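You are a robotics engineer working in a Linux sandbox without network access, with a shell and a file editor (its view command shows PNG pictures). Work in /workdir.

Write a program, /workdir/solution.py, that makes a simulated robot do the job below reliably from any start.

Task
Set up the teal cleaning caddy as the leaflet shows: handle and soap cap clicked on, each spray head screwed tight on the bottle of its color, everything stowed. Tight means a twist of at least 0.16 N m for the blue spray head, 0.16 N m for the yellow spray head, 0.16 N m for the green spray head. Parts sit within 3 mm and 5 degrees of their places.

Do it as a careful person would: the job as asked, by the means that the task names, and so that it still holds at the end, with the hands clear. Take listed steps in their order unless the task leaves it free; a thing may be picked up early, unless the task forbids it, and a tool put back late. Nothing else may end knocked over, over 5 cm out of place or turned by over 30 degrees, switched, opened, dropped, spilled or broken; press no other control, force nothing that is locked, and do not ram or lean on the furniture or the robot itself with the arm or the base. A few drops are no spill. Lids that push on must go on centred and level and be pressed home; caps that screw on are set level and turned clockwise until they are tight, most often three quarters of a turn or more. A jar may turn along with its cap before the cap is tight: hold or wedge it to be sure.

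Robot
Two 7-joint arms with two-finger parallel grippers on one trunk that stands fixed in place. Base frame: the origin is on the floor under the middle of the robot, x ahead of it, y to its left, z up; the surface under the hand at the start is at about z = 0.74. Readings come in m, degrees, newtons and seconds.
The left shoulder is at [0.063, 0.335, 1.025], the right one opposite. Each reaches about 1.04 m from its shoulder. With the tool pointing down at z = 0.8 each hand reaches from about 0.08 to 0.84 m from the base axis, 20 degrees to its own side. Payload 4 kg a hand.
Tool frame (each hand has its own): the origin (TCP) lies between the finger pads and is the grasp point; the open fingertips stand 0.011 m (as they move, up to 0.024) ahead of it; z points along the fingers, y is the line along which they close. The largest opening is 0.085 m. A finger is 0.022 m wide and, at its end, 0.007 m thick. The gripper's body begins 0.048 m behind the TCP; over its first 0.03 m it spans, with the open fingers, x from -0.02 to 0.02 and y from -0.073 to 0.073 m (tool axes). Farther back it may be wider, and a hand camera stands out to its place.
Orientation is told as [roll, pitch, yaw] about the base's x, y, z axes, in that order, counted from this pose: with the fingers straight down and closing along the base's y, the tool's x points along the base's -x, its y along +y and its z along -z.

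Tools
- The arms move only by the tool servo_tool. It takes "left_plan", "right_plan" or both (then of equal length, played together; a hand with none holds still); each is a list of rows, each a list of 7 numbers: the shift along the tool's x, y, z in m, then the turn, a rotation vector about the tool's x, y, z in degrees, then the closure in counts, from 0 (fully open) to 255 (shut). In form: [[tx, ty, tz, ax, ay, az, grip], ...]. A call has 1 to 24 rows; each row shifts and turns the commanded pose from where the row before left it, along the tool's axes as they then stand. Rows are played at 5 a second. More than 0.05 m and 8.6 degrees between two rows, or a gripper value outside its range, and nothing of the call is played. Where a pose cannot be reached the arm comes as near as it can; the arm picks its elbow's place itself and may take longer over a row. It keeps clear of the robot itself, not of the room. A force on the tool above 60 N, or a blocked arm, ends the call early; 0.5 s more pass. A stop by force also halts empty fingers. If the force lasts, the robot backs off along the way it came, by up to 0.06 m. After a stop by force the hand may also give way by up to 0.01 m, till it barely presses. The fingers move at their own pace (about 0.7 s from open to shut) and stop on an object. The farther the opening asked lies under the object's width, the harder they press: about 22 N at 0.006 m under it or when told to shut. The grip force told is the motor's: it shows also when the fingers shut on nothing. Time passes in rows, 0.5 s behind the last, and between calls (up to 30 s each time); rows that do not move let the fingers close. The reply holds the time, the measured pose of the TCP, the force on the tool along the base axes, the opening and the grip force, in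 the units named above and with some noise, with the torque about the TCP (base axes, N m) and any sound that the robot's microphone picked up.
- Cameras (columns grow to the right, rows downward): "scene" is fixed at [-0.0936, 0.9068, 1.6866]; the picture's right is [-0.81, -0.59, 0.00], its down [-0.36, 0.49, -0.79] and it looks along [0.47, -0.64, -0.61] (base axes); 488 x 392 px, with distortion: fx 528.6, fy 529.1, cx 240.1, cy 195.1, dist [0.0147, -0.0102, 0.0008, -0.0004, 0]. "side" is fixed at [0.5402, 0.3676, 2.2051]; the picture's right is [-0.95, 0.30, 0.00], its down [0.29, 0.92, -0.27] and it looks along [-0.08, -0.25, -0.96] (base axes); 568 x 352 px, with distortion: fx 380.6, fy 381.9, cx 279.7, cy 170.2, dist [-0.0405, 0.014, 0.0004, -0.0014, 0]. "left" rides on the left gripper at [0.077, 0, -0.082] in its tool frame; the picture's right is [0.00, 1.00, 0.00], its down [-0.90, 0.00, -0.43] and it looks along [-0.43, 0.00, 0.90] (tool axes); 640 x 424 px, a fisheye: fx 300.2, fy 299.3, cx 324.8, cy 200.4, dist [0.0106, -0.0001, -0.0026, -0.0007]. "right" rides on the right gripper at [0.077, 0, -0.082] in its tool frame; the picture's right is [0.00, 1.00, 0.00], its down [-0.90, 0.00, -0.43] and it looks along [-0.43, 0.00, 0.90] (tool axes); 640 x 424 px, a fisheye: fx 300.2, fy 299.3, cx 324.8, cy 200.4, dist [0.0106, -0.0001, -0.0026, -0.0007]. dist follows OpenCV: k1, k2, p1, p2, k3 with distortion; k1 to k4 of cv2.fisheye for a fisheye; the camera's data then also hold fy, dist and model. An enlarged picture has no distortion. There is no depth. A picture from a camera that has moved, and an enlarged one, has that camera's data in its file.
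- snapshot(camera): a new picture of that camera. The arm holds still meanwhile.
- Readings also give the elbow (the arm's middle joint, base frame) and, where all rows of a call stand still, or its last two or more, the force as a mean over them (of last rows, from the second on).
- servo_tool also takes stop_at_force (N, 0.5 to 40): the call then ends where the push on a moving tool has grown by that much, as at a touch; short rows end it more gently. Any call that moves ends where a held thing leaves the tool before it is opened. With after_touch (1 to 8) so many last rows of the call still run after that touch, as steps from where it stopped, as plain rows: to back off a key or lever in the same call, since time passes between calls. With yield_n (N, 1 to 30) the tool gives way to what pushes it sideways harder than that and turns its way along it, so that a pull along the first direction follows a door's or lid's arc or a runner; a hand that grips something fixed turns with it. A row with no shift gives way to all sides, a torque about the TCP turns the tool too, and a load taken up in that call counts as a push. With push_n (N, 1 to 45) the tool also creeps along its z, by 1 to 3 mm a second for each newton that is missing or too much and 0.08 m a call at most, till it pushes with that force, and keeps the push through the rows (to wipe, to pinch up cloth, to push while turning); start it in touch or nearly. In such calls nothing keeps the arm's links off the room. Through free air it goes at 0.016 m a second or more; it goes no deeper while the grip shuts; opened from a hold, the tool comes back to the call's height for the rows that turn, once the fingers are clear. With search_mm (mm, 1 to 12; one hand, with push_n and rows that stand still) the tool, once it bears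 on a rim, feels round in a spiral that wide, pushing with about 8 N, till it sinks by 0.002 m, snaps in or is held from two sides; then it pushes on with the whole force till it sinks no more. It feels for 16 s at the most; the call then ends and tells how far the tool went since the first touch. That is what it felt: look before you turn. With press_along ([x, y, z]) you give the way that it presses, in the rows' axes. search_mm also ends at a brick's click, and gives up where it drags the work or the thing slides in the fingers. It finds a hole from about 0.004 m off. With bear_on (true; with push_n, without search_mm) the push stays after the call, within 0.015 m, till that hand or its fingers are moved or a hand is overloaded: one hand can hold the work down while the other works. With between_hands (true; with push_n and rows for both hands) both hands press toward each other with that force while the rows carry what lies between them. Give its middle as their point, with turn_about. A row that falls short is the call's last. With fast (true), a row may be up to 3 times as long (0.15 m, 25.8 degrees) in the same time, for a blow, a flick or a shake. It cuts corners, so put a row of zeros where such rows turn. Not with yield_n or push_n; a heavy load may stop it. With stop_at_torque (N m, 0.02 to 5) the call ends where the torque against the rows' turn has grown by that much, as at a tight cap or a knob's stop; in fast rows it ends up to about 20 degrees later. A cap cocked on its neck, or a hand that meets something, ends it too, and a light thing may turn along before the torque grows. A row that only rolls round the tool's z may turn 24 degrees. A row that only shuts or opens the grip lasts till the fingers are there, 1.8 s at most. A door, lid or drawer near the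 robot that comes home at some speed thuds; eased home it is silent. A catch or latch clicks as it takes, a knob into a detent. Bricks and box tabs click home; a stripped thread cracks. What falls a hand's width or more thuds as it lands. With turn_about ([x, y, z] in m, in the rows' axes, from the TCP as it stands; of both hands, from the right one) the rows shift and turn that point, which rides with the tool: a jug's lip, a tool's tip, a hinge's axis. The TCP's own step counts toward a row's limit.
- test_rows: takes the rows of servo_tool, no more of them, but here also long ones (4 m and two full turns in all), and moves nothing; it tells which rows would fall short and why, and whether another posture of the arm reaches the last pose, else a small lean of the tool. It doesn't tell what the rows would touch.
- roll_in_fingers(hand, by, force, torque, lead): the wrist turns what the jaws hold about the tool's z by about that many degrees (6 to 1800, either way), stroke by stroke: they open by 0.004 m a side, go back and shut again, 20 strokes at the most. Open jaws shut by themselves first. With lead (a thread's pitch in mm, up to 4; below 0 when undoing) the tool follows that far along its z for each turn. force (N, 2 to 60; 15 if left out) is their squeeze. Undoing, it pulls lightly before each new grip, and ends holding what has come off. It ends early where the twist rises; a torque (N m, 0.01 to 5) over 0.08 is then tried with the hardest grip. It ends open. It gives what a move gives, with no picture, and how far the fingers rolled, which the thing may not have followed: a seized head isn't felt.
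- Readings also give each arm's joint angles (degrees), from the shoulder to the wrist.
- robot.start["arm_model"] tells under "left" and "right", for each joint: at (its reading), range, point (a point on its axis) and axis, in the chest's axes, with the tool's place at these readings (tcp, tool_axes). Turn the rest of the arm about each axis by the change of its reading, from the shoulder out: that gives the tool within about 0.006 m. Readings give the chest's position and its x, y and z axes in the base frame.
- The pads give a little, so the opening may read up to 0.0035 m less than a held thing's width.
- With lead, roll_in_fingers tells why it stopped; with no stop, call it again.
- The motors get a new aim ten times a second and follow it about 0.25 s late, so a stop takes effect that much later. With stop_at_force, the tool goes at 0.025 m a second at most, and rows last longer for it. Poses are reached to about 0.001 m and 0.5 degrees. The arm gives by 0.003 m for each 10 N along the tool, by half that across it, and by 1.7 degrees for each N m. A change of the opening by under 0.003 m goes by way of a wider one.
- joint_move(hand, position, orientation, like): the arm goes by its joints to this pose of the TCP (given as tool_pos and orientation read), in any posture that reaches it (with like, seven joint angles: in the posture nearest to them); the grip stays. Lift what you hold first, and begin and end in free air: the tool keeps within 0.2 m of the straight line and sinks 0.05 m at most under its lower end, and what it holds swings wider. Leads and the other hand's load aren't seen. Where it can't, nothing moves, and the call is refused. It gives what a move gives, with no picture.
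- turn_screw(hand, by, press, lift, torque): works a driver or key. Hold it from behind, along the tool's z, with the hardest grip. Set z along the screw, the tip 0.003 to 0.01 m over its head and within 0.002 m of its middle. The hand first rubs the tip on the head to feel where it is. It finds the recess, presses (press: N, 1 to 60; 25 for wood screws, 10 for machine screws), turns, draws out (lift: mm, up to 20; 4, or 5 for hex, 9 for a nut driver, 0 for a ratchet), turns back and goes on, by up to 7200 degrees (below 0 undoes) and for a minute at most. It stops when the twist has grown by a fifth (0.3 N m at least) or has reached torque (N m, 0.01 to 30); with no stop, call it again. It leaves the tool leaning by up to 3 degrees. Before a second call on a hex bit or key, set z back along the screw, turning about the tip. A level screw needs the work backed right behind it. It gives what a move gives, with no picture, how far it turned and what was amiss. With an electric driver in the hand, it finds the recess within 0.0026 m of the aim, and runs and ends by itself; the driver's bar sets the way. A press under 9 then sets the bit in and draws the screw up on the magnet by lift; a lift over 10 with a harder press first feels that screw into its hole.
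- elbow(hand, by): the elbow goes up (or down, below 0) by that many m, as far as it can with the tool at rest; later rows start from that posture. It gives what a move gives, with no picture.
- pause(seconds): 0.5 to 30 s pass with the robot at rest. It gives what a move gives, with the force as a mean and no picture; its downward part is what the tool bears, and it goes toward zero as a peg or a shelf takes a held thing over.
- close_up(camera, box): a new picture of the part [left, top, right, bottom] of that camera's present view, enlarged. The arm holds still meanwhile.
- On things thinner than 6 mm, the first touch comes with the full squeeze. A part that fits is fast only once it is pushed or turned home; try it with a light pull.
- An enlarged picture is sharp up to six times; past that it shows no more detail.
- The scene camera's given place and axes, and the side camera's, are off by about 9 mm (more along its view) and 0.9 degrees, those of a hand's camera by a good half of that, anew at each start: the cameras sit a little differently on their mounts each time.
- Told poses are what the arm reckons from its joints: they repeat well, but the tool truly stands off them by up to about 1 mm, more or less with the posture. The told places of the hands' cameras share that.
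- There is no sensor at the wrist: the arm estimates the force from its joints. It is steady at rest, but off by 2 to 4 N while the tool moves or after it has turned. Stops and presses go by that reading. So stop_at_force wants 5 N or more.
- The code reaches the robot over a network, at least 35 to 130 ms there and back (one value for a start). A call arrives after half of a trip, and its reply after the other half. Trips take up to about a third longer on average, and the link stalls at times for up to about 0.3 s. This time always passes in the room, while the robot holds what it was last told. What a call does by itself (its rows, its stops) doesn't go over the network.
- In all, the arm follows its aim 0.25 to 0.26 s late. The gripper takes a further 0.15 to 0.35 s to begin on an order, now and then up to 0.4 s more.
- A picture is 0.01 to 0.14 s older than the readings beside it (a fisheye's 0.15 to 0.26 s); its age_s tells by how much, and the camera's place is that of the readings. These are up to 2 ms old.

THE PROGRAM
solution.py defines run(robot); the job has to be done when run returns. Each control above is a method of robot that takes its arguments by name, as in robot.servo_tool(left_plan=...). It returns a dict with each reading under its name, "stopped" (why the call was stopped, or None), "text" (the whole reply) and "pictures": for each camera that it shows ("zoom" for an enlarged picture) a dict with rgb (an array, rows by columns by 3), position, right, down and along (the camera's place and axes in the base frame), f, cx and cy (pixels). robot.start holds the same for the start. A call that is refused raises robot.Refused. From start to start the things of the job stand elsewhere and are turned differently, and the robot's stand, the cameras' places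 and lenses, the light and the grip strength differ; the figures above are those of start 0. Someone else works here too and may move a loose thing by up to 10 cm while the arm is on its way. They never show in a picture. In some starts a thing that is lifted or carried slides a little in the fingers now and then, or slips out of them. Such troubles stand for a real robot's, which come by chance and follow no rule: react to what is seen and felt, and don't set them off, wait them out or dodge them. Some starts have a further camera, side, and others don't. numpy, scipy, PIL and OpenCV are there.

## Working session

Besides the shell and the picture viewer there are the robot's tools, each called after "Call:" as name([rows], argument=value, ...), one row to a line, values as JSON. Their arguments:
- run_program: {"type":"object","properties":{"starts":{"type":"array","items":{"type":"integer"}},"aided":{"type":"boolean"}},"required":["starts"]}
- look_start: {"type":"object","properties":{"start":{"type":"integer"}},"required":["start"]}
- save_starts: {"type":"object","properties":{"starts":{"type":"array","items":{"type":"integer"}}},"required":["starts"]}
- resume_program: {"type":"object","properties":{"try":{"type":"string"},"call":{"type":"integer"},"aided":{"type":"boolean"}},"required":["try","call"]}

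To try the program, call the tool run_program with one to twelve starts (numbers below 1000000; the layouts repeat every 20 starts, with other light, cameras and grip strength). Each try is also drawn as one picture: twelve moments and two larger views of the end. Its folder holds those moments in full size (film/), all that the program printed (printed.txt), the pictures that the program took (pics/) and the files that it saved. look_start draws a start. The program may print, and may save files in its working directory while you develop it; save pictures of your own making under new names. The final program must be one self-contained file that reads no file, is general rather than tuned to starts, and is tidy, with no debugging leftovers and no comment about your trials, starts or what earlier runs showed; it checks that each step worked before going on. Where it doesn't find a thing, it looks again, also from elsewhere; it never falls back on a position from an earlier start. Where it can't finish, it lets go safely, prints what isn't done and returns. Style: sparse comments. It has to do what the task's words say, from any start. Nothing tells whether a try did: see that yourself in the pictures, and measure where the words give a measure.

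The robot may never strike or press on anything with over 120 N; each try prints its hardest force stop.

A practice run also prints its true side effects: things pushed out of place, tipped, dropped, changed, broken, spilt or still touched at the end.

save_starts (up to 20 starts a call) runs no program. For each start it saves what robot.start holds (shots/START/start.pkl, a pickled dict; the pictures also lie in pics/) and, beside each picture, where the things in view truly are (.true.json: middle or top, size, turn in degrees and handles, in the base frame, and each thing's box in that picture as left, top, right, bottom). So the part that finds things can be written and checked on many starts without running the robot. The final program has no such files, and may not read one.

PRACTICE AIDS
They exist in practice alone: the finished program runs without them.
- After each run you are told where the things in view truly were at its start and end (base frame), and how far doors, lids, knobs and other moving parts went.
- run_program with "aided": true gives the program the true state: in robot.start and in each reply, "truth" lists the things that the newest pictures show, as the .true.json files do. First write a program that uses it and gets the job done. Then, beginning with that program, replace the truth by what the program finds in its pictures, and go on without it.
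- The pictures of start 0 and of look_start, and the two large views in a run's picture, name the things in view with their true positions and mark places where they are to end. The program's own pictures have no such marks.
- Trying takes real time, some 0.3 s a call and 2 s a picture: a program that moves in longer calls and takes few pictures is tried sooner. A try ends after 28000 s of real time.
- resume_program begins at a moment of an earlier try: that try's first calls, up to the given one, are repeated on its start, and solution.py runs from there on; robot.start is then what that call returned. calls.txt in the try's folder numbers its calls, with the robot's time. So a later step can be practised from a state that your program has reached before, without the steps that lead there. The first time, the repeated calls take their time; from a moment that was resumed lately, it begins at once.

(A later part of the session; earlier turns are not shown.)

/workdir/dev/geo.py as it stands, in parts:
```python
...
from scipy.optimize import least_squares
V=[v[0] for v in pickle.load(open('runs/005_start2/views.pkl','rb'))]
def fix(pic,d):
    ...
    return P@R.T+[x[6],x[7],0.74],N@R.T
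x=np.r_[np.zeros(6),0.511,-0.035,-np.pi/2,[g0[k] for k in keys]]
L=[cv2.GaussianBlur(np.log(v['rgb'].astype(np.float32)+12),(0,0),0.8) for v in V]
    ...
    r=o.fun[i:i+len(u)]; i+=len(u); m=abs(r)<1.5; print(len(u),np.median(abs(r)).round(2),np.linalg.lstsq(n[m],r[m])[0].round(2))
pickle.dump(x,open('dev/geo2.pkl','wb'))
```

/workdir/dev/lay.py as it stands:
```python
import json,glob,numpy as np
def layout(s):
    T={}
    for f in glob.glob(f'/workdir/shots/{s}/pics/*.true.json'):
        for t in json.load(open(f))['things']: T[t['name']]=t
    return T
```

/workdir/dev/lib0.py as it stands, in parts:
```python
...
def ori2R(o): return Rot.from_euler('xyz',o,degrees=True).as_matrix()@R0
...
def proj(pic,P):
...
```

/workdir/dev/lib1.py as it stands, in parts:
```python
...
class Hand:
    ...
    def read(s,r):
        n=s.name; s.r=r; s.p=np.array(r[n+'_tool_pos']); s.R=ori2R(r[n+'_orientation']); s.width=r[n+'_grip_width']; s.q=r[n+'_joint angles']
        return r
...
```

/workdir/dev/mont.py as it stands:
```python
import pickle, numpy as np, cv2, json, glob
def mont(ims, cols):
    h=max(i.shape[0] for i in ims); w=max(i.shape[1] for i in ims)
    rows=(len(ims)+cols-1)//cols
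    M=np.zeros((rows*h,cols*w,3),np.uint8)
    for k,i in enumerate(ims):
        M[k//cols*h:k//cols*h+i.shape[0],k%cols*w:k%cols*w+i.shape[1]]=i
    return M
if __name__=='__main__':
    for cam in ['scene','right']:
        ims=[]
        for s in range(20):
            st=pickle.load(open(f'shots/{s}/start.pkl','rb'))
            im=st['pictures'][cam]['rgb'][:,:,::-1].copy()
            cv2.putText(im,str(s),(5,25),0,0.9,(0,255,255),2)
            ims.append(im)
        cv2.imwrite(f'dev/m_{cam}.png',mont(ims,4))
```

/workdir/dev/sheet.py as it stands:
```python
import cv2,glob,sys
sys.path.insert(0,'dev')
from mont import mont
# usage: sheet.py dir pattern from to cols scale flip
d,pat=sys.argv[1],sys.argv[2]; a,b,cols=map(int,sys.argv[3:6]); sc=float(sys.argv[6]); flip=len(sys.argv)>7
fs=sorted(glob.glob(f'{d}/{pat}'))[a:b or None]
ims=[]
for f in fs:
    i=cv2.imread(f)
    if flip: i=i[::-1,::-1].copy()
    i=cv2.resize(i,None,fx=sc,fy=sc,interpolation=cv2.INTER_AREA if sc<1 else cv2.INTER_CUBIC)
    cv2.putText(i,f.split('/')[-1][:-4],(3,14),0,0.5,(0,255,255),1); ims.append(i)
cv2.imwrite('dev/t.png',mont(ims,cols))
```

Call:
run_program(starts=[5], aided=true)

```text
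start 5: the program ran to its end; ended at 148 s after 73 calls; force stops 0; side effects: none; picture: runs/015_start5/film.png
truly, at the start (base frame, m): cleaning caddy middle [0.579, 0.045, 0.77], turned 88.0 degrees; blue spray bottle middle [0.417, 0.074, 0.808], turned 82.0 degrees; yellow spray bottle middle [0.733, 0.337, 0.808], turned -90.0 degrees; green spray bottle middle [0.412, 0.236, 0.808], turned 161.0 degrees; dryer sheet box middle [0.68, -0.241, 0.79], turned 148.0 degrees; eraser pad middle [0.6, -0.241, 0.787], turned -145.0 degrees; soap bottle middle [0.409, -0.107, 0.791], turned -138.0 degrees; trash bag roll middle [0.43, -0.026, 0.787], turned 148.0 degrees; scrub brush middle [0.454, -0.51, 0.789], turned 126.0 degrees; caddy handle middle [0.667, -0.371, 0.826], turned -2.0 degrees; blue spray head middle [0.476, 0.378, 0.84], turned -90.0 degrees; yellow spray head middle [0.561, 0.378, 0.84], turned -90.0 degrees; green spray head middle [0.646, 0.378, 0.84], turned -90.0 degrees; soap cap middle [0.461, -0.28, 0.75], turned -61.0 degrees; slotted holder middle [0.667, -0.369, 0.758], turned -92.0 degrees
truly, at the end (base frame, m): cleaning caddy middle [0.579, 0.045, 0.77], turned 88.0 degrees; blue spray bottle middle [0.417, 0.074, 0.808], turned 82.0 degrees; yellow spray bottle middle [0.733, 0.337, 0.808], turned -90.0 degrees; green spray bottle middle [0.412, 0.236, 0.808], turned 161.0 degrees; dryer sheet box middle [0.68, -0.241, 0.79], turned 148.0 degrees; eraser pad middle [0.6, -0.241, 0.787], turned -145.0 degrees; soap bottle middle [0.409, -0.107, 0.791], turned -138.0 degrees; trash bag roll middle [0.43, -0.026, 0.787], turned 148.0 degrees; scrub brush middle [0.454, -0.51, 0.789], turned 126.0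 degrees; caddy handle middle [0.667, -0.371, 0.826], turned -2.0 degrees; blue spray head middle [0.476, 0.378, 0.84], turned -90.0 degrees; yellow spray head middle [0.561, 0.378, 0.84], turned -90.0 degrees; green spray head middle [0.646, 0.378, 0.84], turned -90.0 degrees; soap cap middle [0.461, -0.28, 0.75], turned -61.0 degrees; drying stand middle [0.561, 0.365, 0.8], turned -90.0 degrees
still1 1.36 1.3 []
still20 3.93 5.8 []
move 4.00 9.0 []
pause.5 1.03 10.1 []
pause5 5.28 15.6 []
snap 2.28 None ['left']
zoom 1.74 None ['zoom']
zoom2 1.69 None ['zoom']
snap 0.93 None ['scene']
both 0.66 16.7 []
jump 2.36 22.0 []
ref caddy 25 -90
jump 12.02 35.9 []
jump 4.29 41.4 []
jump 5.98 50.3 []
jump 4.50 55.5 []
jump 1.32 58.1 []
jump 2.58 61.8 []
jump 2.11 65.5 []
jump 2.21 68.9 []
ref caddy handle 60 -92
jump 5.57 75.5 []
jump 6.04 86.9 []
jump 10.38 100.7 []
jump 6.53 109.8 []
jump 3.86 114.8 []
jump 6.92 122.6 []
jump 2.80 126.5 []
ref blue spray head 72 0
jump 4.07 131.7 []
jump 7.18 139.5 []
jump 5.45 146.3 []
```

```bash
cd /workdir && ls runs/015_start5 runs/015_start5/pics | head -80; python3 -c "
import pickle,cv2,sys
sys.path.insert(0,'dev')
from mont import mont
V=pickle.load(open('runs/015_start5/views.pkl','rb'))
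for i,(n,h,p) in enumerate(V): print(i,n,h,p['rgb'].shape,round(p['f']),p['position'].round(3))
ims=[cv2.resize(p['rgb'][::-1,::-1,::-1],None,fx=0.5,fy=0.5,interpolation=cv2.INTER_AREA) for n,h,p in V]
cv2.imwrite('dev/t.png',mont(ims,5))
"
```

```text
runs/015_start5:
calls.txt
film
film.png
pics
printed.txt
solution.py
views.pkl

runs/015_start5/pics:
000_left.json
000_left.png
000_right.json
000_right.png
000_scene.json
000_scene.png
000_side.json
000_side.png
008_left.json
008_left.png
009_zoom.json
009_zoom.png
010_zoom.json
010_zoom.png
011_scene.json
011_scene.png
018_zoom.json
018_zoom.png
023_zoom.json
023_zoom.png
027_zoom.json
027_zoom.png
031_zoom.json
031_zoom.png
035_zoom.json
035_zoom.png
038_zoom.json
038_zoom.png
042_zoom.json
042_zoom.png
045_zoom.json
045_zoom.png
049_zoom.json
049_zoom.png
054_zoom.json
054_zoom.png
060_zoom.json
060_zoom.png
064_zoom.json
064_zoom.png
068_zoom.json
068_zoom.png
072_zoom.json
072_zoom.png
076_zoom.json
076_zoom.png
079_zoom.json
079_zoom.png
084_zoom.json
084_zoom.png
088_zoom.json
088_zoom.png
092_zoom.json
092_zoom.png
0 caddy right (640, 640, 3) 550 [0.452 0.046 1.042]
1 caddy right (640, 640, 3) 550 [ 0.578 -0.08   1.041]
2 caddy right (640, 640, 3) 550 [0.69  0.047 1.047]
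3 caddy right (640, 640, 3) 717 [0.309 0.047 1.037]
4 soap bottle right (640, 640, 3) 1309 [ 0.17  -0.105  0.917]
5 trash bag roll right (640, 640, 3) 1309 [ 0.191 -0.025  0.913]
6 scrub brush right (640, 640, 3) 1309 [ 0.334 -0.302  0.915]
7 eraser pad right (640, 640, 3) 1309 [ 0.393 -0.12   0.912]
8 dryer sheet box right (640, 640, 3) 1309 [ 0.472 -0.12   0.916]
9 leaflet right (640, 640, 3) 566 [ 0.494 -0.207  1.156]
10 caddy left (640, 640, 3) 550 [0.452 0.045 1.041]
11 caddy left (640, 640, 3) 675 [0.578 0.197 1.095]
12 caddy left (640, 640, 3) 550 [ 0.578 -0.082  1.041]
13 caddy left (640, 640, 3) 550 [0.692 0.045 1.048]
14 caddy left (640, 640, 3) 717 [0.31  0.045 1.038]
15 green spray bottle left (640, 640, 3) 1104 [0.181 0.152 0.98 ]
16 stand left (640, 640, 3) 725 [0.562 0.084 1.026]
17 stand left (640, 640, 3) 661 [0.561 0.611 1.053]
18 top left (640, 640, 3) 1149 [0.437 0.378 1.116]
```

View /workdir/dev/t.png

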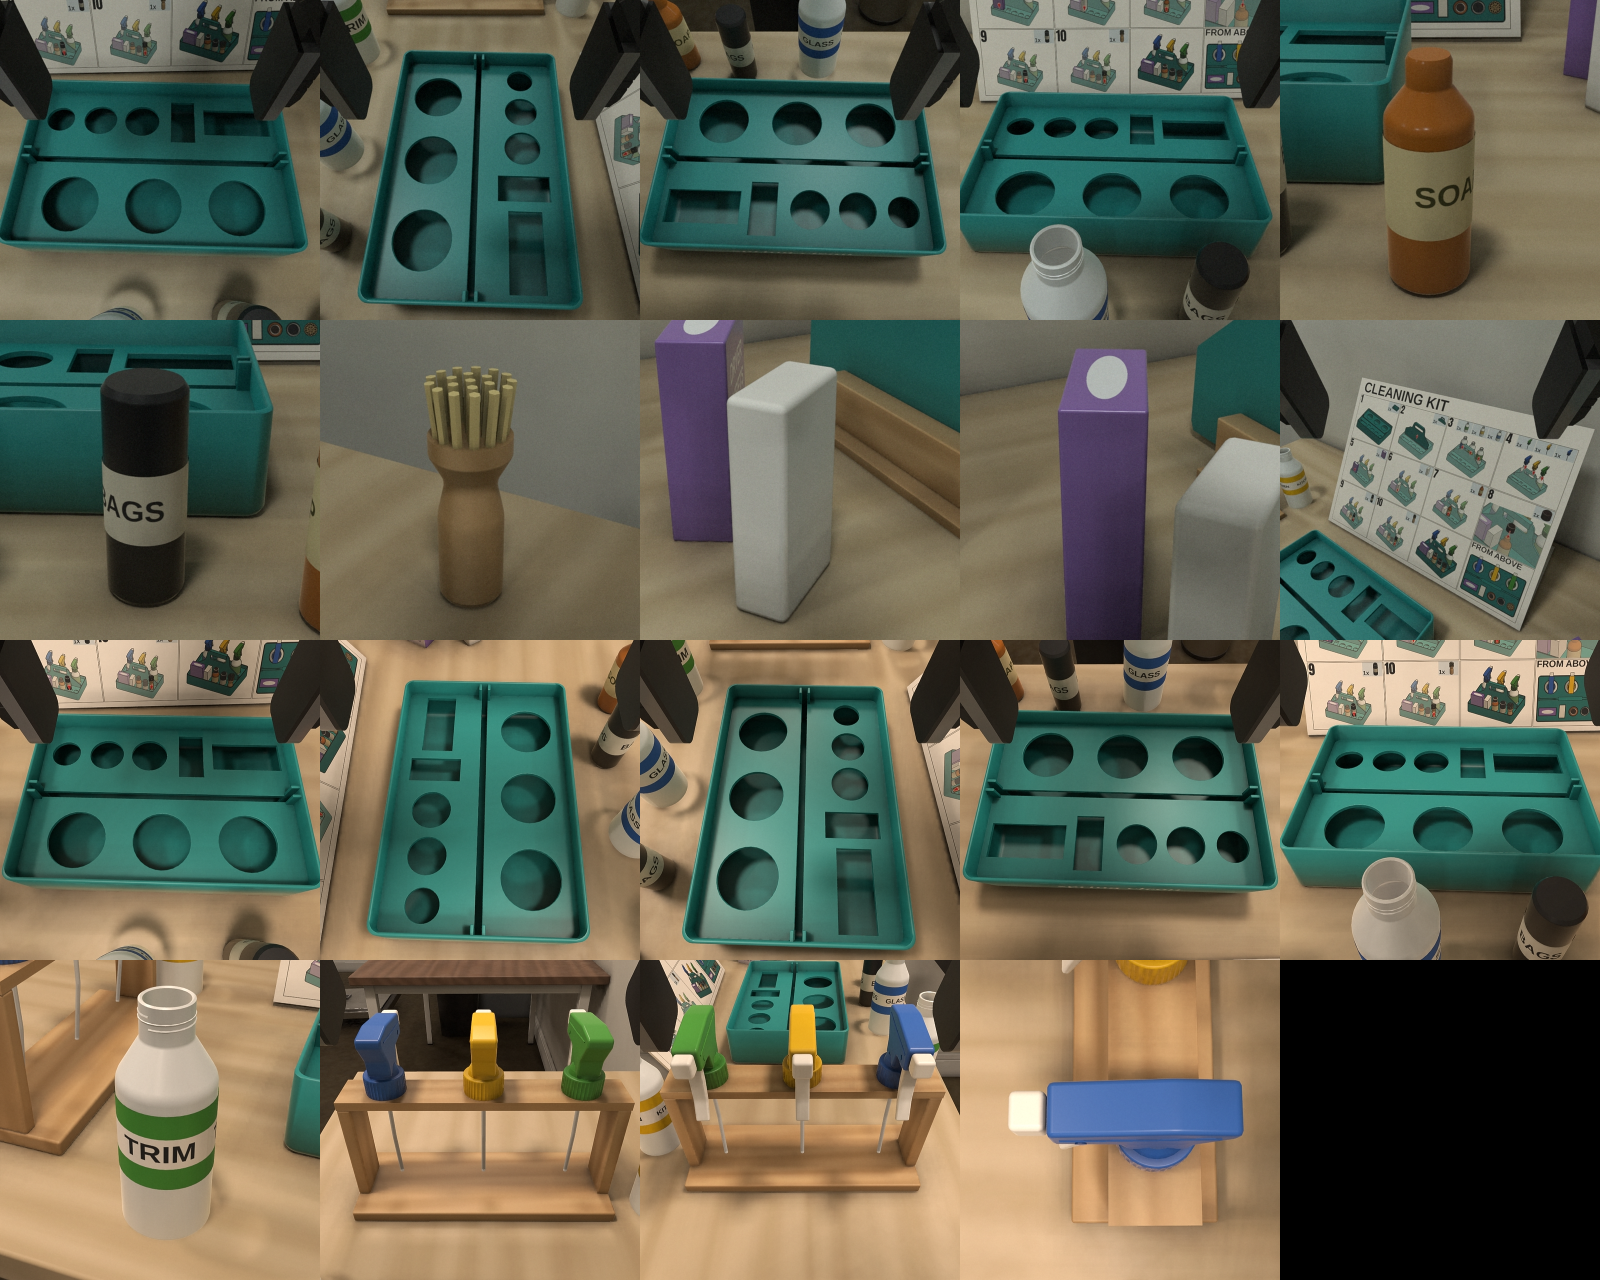

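```bash
cd /workdir
cat > dev/geo5.py <<'E'
import sys; sys.path.insert(0,'dev')
src=open('dev/geo.py').read()
import pickle
W=pickle.load(open('runs/015_start5/views.pkl','rb'))
out={}
for hand in('right','left'):
    s=src.replace("V=[v[0] for v in pickle.load(open('runs/005_start2/views.pkl','rb'))]","V=[p for n,h,p in W if n=='caddy' and h==hand]").replace("0.511,-0.035,-np.pi/2","0.579,0.045,np.radians(88)").replace("pickle.dump(x,open('dev/geo2.pkl','wb'))","")
    exec(s); out[hand]=x[:9]
pickle.dump(out,open('dev/geo5.pkl','wb'))
E
python3 dev/geo5.py; python3 -c "
import sys; sys.path.insert(0,'dev')
from lay import *
for k,t in layout(5).items(): print({a:b for a,b in t.items() if a!='box'})
"
```

```text
14 1073 1.29 [ -6.9   7.4 -12.2] [ 0.89 -0.4   1.49] [0.578  0.0471] 89.78
10 1123 0.32 [-2.9  5.9 -2.1] [0.33 0.28 0.64] [0.5775 0.0472] 88.65
6 1149 0.14 [-3.3  5.7  3.5] [0.21 0.2  0.36] [0.5775 0.0472] 88.48
4 1133 0.13 [-3.3  5.9  3.2] [0.18 0.2  0.36] [0.5776 0.0472] 88.47
3 1132 0.13 [-3.3  5.9  3.3] [0.17 0.2  0.36] [0.5776 0.0472] 88.47
2 1129 0.13 [-3.3  5.8  3.2] [0.18 0.2  0.36] [0.5776 0.0472] 88.47
2 1129 0.13 [-3.3  5.8  3.2] [0.18 0.2  0.36] [0.5776 0.0472] 88.48
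{'zd': 38.74, 'bx': 81.55, 'by': 46.55, 'br': 27.7, 'sl': 3.36, 'dx': -89.39, 'dy': -49.8, 'dw': 36.24, 'dh': 16.53, 'ex': -29.76, 'ey': -49.78, 'ew': 13.41, 'eh': 26.41, 'sx': 15.93, 'sy': -49.74, 'sr': 19.3, 'rx': 62.64, 'ry': -49.77, 'rr': 18.3, 'ux': 107.41, 'uy': -49.81, 'ur': 15.3}
285 0.13 [ 0.2  -0.04]
292 0.15 [-0.14 -0.16]
233 0.19 [0.11 0.22]
292 0.08 [-0.01 -0.01]
14 1548 0.48 [0.1 0.1 4.8] [ 0.32 -0.54  0.26] [0.5782 0.045 ] 88.6
10 1551 0.41 [0.  0.3 5. ] [ 0.3  -0.55  0.27] [0.5782 0.045 ] 88.57
6 1550 0.34 [-0.1 -0.3  4.4] [ 0.4  -0.58  0.22] [0.5782 0.045 ] 88.6
4 1548 0.32 [-0.2 -0.4  4.3] [ 0.42 -0.58  0.23] [0.5782 0.045 ] 88.62
3 1548 0.28 [-0.3 -0.4  4.2] [ 0.42 -0.59  0.26] [0.5782 0.045 ] 88.66
2 1542 0.23 [-0.3 -0.2  4.3] [ 0.36 -0.59  0.29] [0.5782 0.045 ] 88.69
2 1542 0.23 [-0.3 -0.2  4.4] [ 0.36 -0.59  0.29] [0.5782 0.045 ] 88.68
{'zd': 41.55, 'bx': 82.76, 'by': 47.3, 'br': 28.29, 'sl': 3.5, 'dx': -90.81, 'dy': -50.47, 'dw': 36.68, 'dh': 16.7, 'ex': -30.46, 'ey': -50.41, 'ew': 13.67, 'eh': 26.71, 'sx': 16.26, 'sy': -50.63, 'sr': 19.85, 'rx': 63.83, 'ry': -50.53, 'rr': 18.71, 'ux': 109.17, 'uy': -50.46, 'ur': 15.6}
287 0.2 [ 0.47 -0.06]
348 0.33 [-0.25  0.64]
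346 0.13 [-0.13 -0.2 ]
243 0.22 [ 0.73 -0.17]
291 0.27 [ 0.52 -0.1 ]
{'name': 'cleaning caddy', 'centre': [0.579, 0.045, 0.77], 'size': [0.27, 0.18, 0.06], 'yaw': 88.0, 'tilt': 0, 'foot_top_z': [0.74, 0.8]}
{'name': 'blue spray bottle', 'centre': [0.417, 0.074, 0.808], 'size': [0.052, 0.052, 0.136], 'yaw': 82.0, 'tilt': 0, 'foot_top_z': [0.74, 0.876]}
{'name': 'yellow spray bottle', 'centre': [0.733, 0.337, 0.808], 'size': [0.052, 0.052, 0.136], 'yaw': -90.0, 'tilt': 0, 'foot_top_z': [0.74, 0.876]}
{'name': 'green spray bottle', 'centre': [0.412, 0.236, 0.808], 'size': [0.052, 0.052, 0.136], 'yaw': 161.0, 'tilt': 0, 'foot_top_z': [0.74, 0.876]}
{'name': 'dryer sheet box', 'centre': [0.68, -0.241, 0.79], 'size': [0.07, 0.03, 0.1], 'yaw': 148.0, 'tilt': 0, 'foot_top_z': [0.74, 0.84]}
{'name': 'eraser pad', 'centre': [0.6, -0.241, 0.787], 'size': [0.024, 0.05, 0.095], 'yaw': -145.0, 'tilt': 0, 'foot_top_z': [0.74, 0.835]}
{'name': 'soap bottle', 'centre': [0.409, -0.107, 0.791], 'size': [0.036, 0.036, 0.102], 'yaw': -138.0, 'tilt': 0, 'foot_top_z': [0.74, 0.842]}
{'name': 'trash bag roll', 'centre': [0.43, -0.026, 0.787], 'size': [0.034, 0.034, 0.095], 'yaw': 148.0, 'tilt': 0, 'foot_top_z': [0.74, 0.835]}
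{'name': 'scrub brush', 'centre': [0.454, -0.51, 0.789], 'size': [0.035, 0.035, 0.098], 'yaw': 126.0, 'tilt': 0, 'foot_top_z': [0.74, 0.838]}
{'name': 'caddy handle', 'centre': [0.667, -0.371, 0.826], 'size': [0.262, 0.014, 0.161], 'yaw': -2.0, 'tilt': 1, 'foot_top_z': [0.746, 0.907]}
{'name': 'blue spray head', 'centre': [0.476, 0.378, 0.84], 'size': [0.08, 0.034, 0.161], 'yaw': -90.0, 'tilt': 0, 'foot_top_z': [0.76, 0.921]}
{'name': 'yellow spray head', 'centre': [0.561, 0.378, 0.84], 'size': [0.08, 0.034, 0.161], 'yaw': -90.0, 'tilt': 0, 'foot_top_z': [0.76, 0.921]}
{'name': 'green spray head', 'centre': [0.646, 0.378, 0.84], 'size': [0.08, 0.034, 0.161], 'yaw': -90.0, 'tilt': 0, 'foot_top_z': [0.76, 0.921]}
{'name': 'soap cap', 'centre': [0.461, -0.28, 0.75], 'size': [0.026, 0.026, 0.02], 'yaw': -61.0, 'tilt': 0, 'foot_top_z': [0.74, 0.76]}
{'name': 'slotted holder', 'centre': [0.667, -0.369, 0.758], 'size': [0.064, 0.16, 0.036], 'yaw': -92.0, 'tilt': 0, 'foot_top_z': [0.74, 0.776]}
```

```bash
cd /workdir && cat > dev/prof.py <<'E'
import sys; sys.path.insert(0,'dev')
from lib0 import *
from lay import layout
from mont import mont
W=pickle.load(open('runs/015_start5/views.pkl','rb')); C=pickle.load(open('dev/geo5.pkl','rb')); T=layout(5)
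def fix(pic,d):
    A=np.array([pic['right'],pic['down'],pic['along']]); q=dict(pic)
    q['position']=pic['position']+d[:3]@A; A=Rot.from_rotvec(d[3:6]).as_matrix()@A
    q['right'],q['down'],q['along']=A; return q
def side(q,c,w,z0,z1,v=None,k=5,gain=1.4):
    if v is None:
        u=q['position'][:2]-c[:2]; u/=np.linalg.norm(u); v=np.array([-u[1],u[0]])
    a,z=np.meshgrid(np.arange(-w,w,1/k),np.arange(z1,z0,-1/k))
    P=np.stack([c[0]+v[0]*a/1000,c[1]+v[1]*a/1000,0.74+z/1000],-1); g=proj(q,P.reshape(-1,3)).reshape(a.shape+(2,)).astype(np.float32)
    im=np.clip(cv2.remap(q['rgb'][:,:,::-1].copy(),g[...,0],g[...,1],cv2.INTER_CUBIC)*gain,0,255).astype(np.uint8); o=im.copy()
    for x in range(-w//10*10,w,10): cv2.line(o,(int((x+w)*k),0),(int((x+w)*k),len(im)),(255,255,0),1); cv2.putText(im,str(x),(int((x+w)*k),10),0,0.33,(0,0,255),1)
    for y in range(z0//10*10,z1,10): cv2.line(o,(0,int((z1-y)*k)),(im.shape[1],int((z1-y)*k)),(255,255,0),1); cv2.putText(im,str(y),(0,int((z1-y)*k)),0,0.4,(0,0,255),1)
    return cv2.addWeighted(im,0.75,o,0.25,0)
if __name__=='__main__':
    ims=[]
    for i in(4,5,6,15):
        n,h,p=W[i]; ims.append(side(fix(p,C[h]),np.array(T[n]['centre']),34,-12,146,gain=1.6 if h=='right' else 1))
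    cv2.imwrite('dev/t.png',mont(ims,4))
E
python3 dev/prof.py; ls runs/004_start0/pics | grep png | tr '\n' ' '
```

```text
000_left.png 000_right.png 000_scene.png 000_side.png 002_zoom.png 005_zoom.png 010_zoom.png 015_zoom.png 018_zoom.png 021_zoom.png 024_zoom.png 026_zoom.png 029_zoom.png 030_zoom.png 031_zoom.png 
```

View /workdir/dev/t.png

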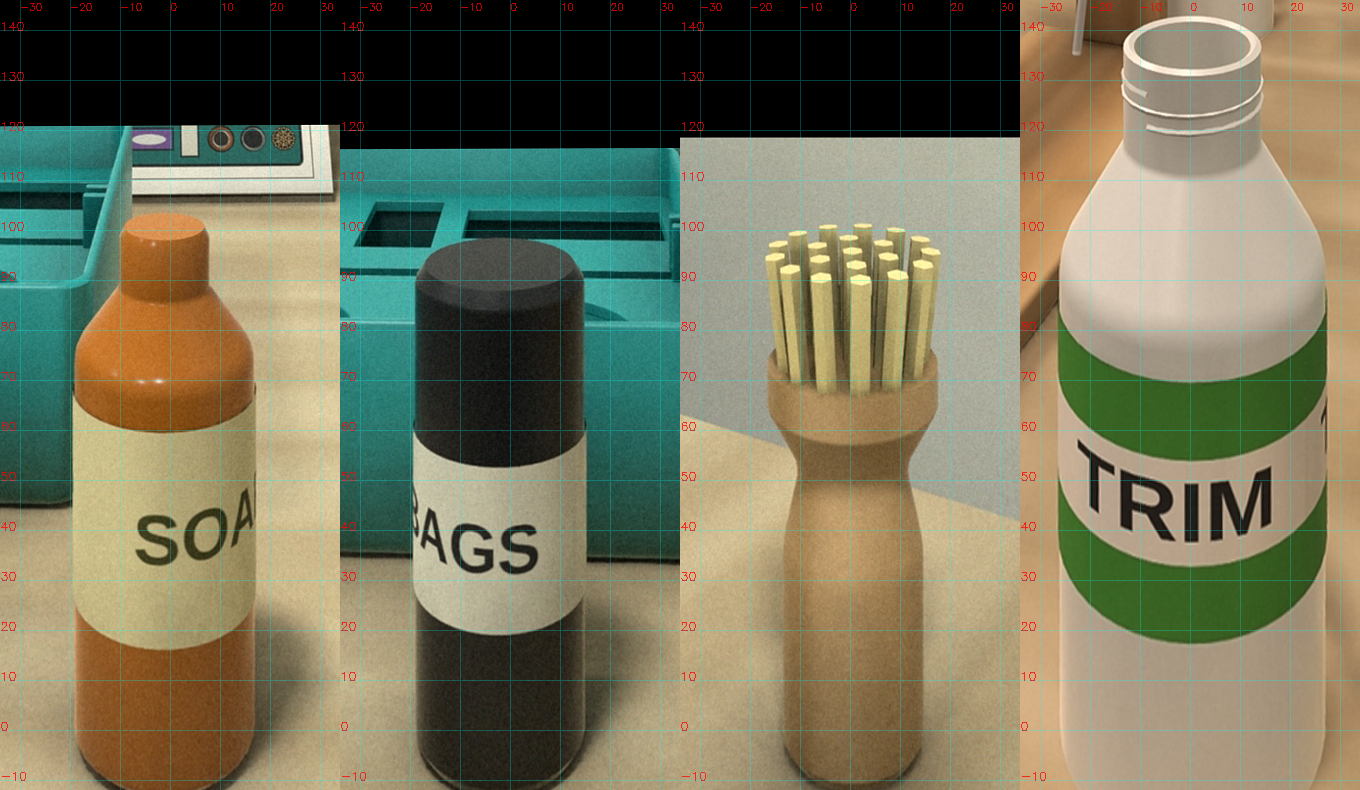

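```bash
cd /workdir && python3 dev/sheet.py runs/004_start0/pics '*zoom.png' 0 0 6 0.36 f; cat runs/004_start0/pics/010_zoom.json
```

```text
{"position": [0.3408, 0.2067, 0.9884], "right": [-0.0032, 1.0, 0.002], "down": [0.5757, 0.0002, 0.8177], "along": [0.8177, 0.0038, -0.5757], "f": 1089.3, "cx": 321.0, "cy": 323.5, "age_s": 0.19}
```

View /workdir/dev/t.png

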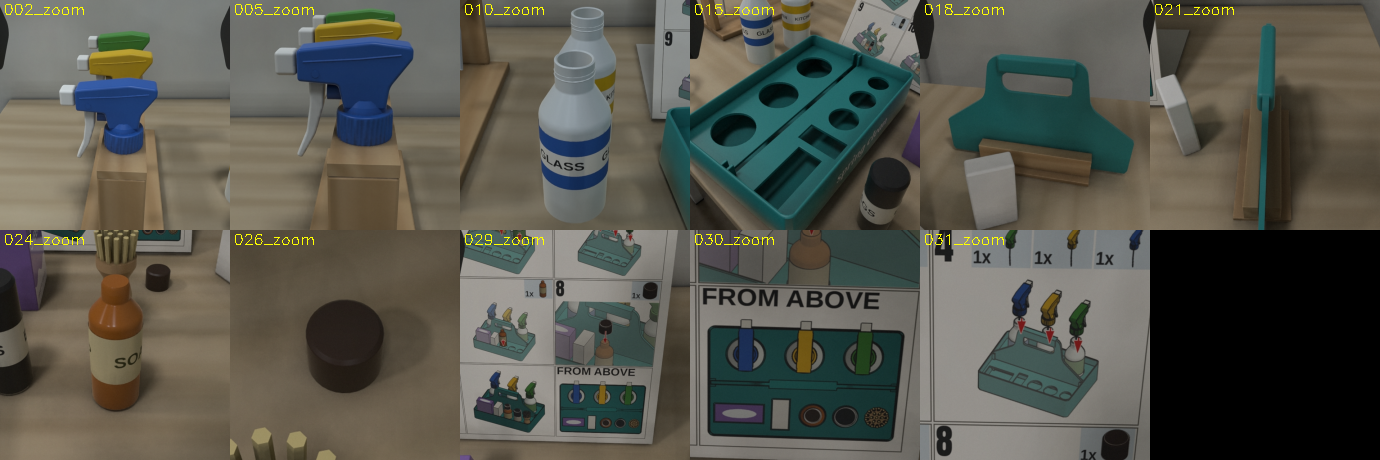

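```bash
cd /workdir && cat > dev/prof2.py <<'E'
import sys,json; sys.path.insert(0,'dev')
from prof import *
T0=layout(0)
def ld(n):
    q={k:np.array(v) for k,v in json.load(open(f'runs/004_start0/pics/{n}_zoom.json')).items()}; q['rgb']=cv2.imread(f'runs/004_start0/pics/{n}_zoom.png')[:,:,::-1]; return q
d=lambda a:np.array([np.cos(np.radians(a)),np.sin(np.radians(a))])
h=T0['blue spray head']; print(h,T0['caddy handle'],T0['slotted holder'],T0['drying stand'])
c=np.array(h['centre'][:2])+0.013*d(h['yaw'])
a=side(ld('005'),c,62,90,192,v=d(h['yaw']),k=5)
h=T0['caddy handle']
b=side(ld('018'),np.array(h['centre']),145,-10,180,v=d(h['yaw']),k=3)
n,hh,p=W[16]; e=side(fix(p,C[hh]),np.array(T['drying stand']['centre']),145,-30,190,v=d(0),k=3,gain=1)
cv2.imwrite('dev/t.png',mont([b,a,e],2)[:,:1500])
E
python3 dev/prof2.py
```

```text
Traceback (most recent call last):
  File "/workdir/dev/prof2.py", line 7, in <module>
    h=T0['blue spray head']; print(h,T0['caddy handle'],T0['slotted holder'],T0['drying stand'])
                                                        ~~^^^^^^^^^^^^^^^^^^
KeyError: 'slotted holder'
```

View /workdir/dev/t.png

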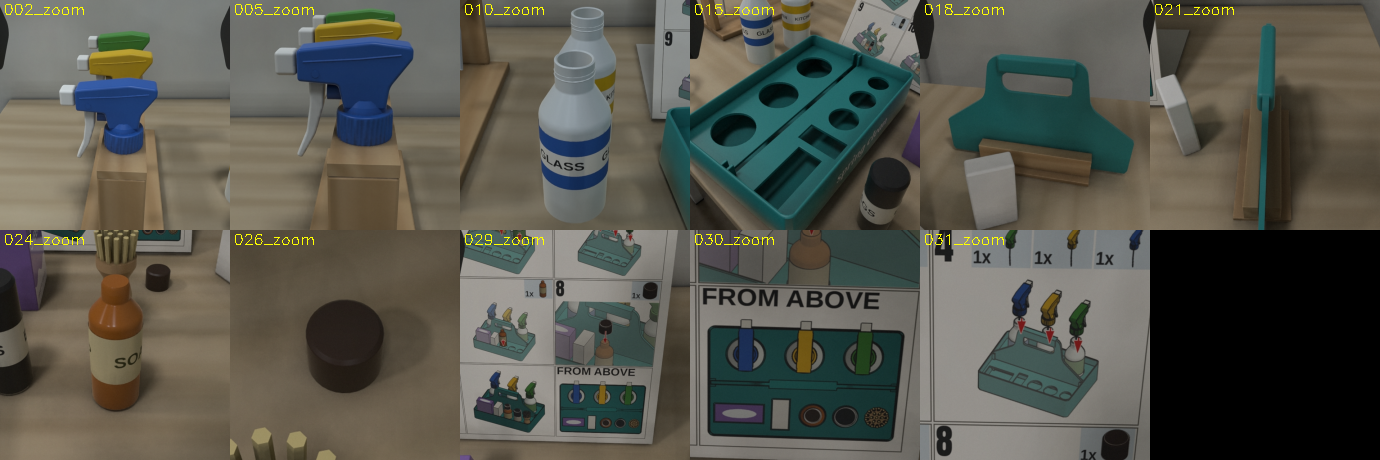

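```bash
cd /workdir && sed -i "s/,T0\['slotted holder'\],T0\['drying stand'\])/)/; s/np.array(T\['drying stand'\]\['centre'\])/np.array([0.561,0.365])/" dev/prof2.py && python3 dev/prof2.py
```

```text
{'name': 'blue spray head', 'centre': [0.599, 0.365, 0.84], 'size': [0.08, 0.034, 0.161], 'yaw': -94.0, 'tilt': 0, 'foot_top_z': [0.76, 0.921], 'box': [443, 236, 505, 297]} {'name': 'caddy handle', 'centre': [0.577, -0.444, 0.826], 'size': [0.262, 0.014, 0.161], 'yaw': -2.0, 'tilt': 1, 'foot_top_z': [0.746, 0.907], 'box': [42, 170, 113, 289]}
```

View /workdir/dev/t.png

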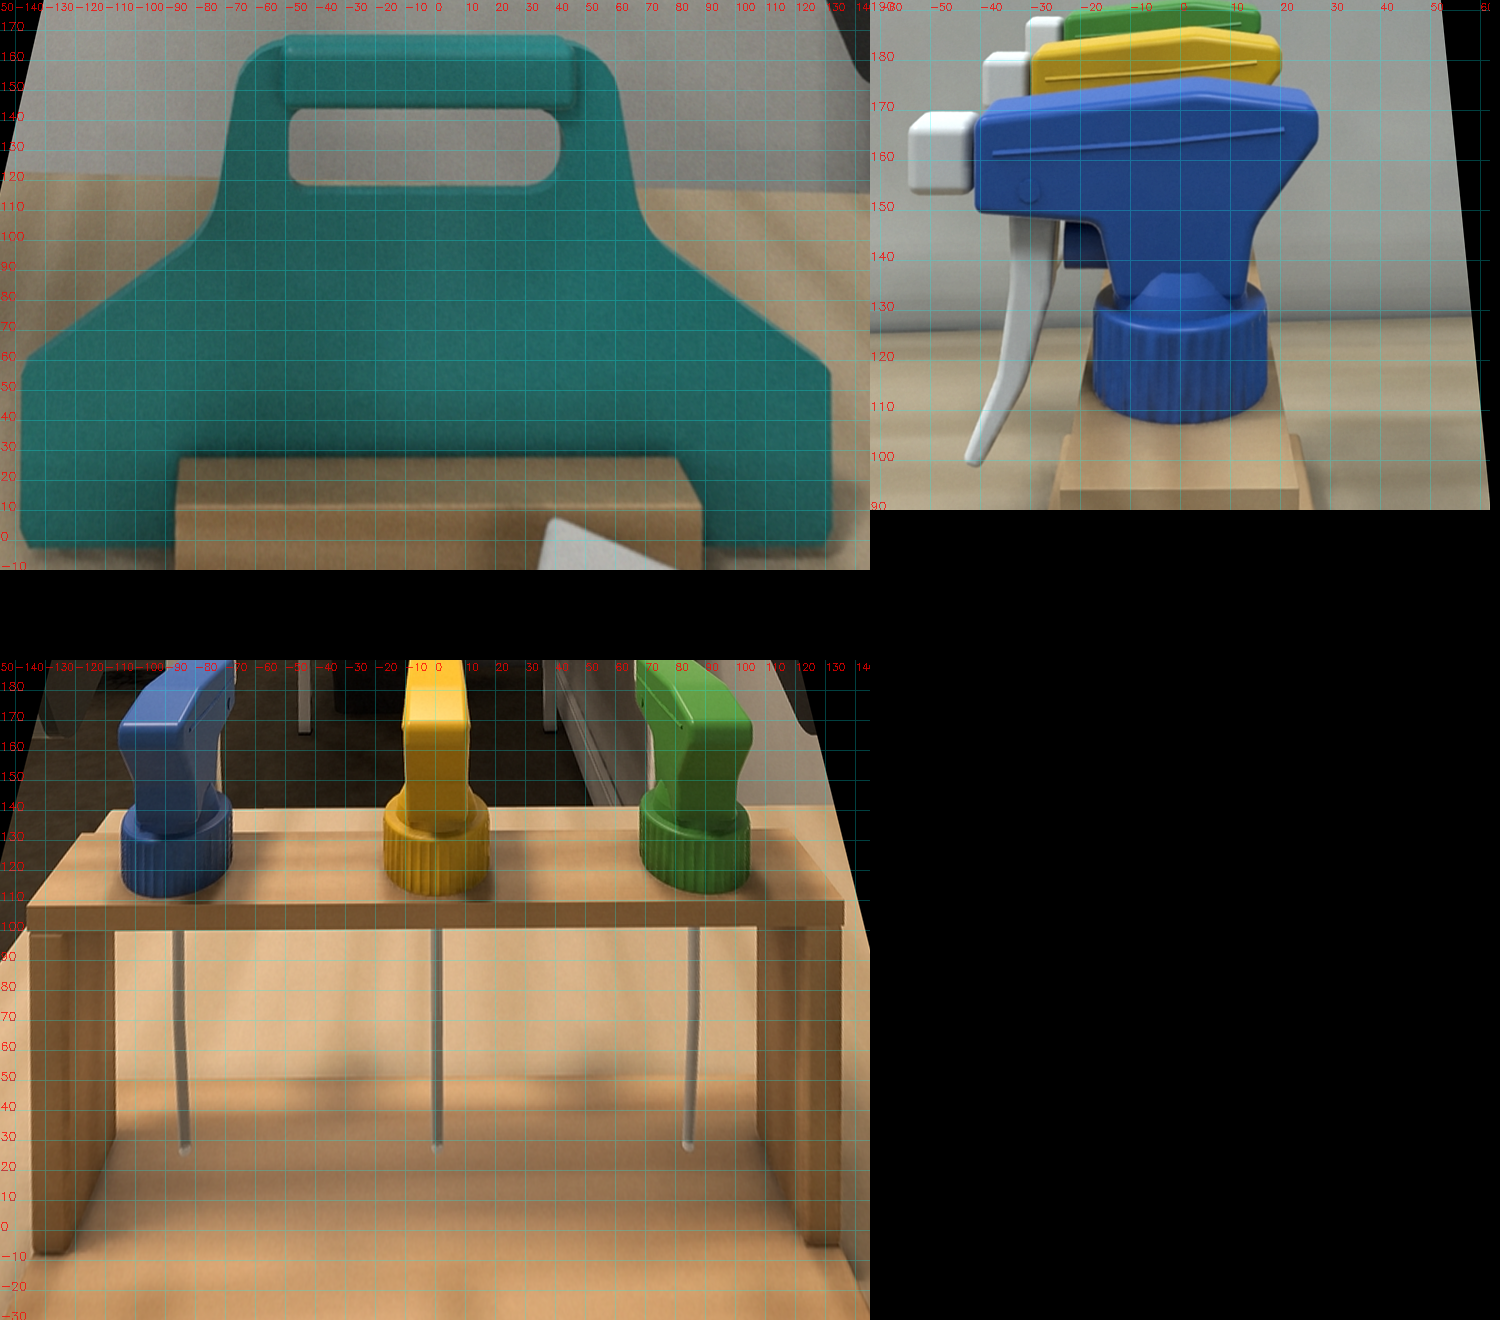

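```bash
cd /workdir && cat > dev/fing.py <<'E'
import sys; sys.path.insert(0,'dev')
from prof import *
st=pickle.load(open('shots/5/start.pkl','rb'))
ims=[]
for h in('left','right'):
    q=fix(st['pictures'][h],C[h]); R=ori2R(st[h+'_orientation']); p=np.array(st[h+'_tool_pos']); w=st[h+'_grip_width']
    k=4; im=cv2.resize((255*(q['rgb'][:,:,::-1]/255)**0.5).astype(np.uint8),None,fx=k,fy=k,interpolation=cv2.INTER_CUBIC)
    for s in(-1,1):
        V=np.array([[x,s*(w/2+y),z] for x in(-.011,.011) for y in(0,.007) for z in(.011,-.0265)])
        u=(proj(q,V@R.T+p)+0.5)*k-0.5
        for i in range(8):
            for j in(1,2,4):
                if i&j: cv2.line(im,tuple(u[i].round().astype(int)),tuple(u[i^j].round().astype(int)),(0,0,255),1)
    ims.append(im[220*k:,130*k:520*k])
cv2.imwrite('dev/t.png',mont(ims,1)[:, :])
E
python3 dev/fing.py
```

```text
(no output)
```

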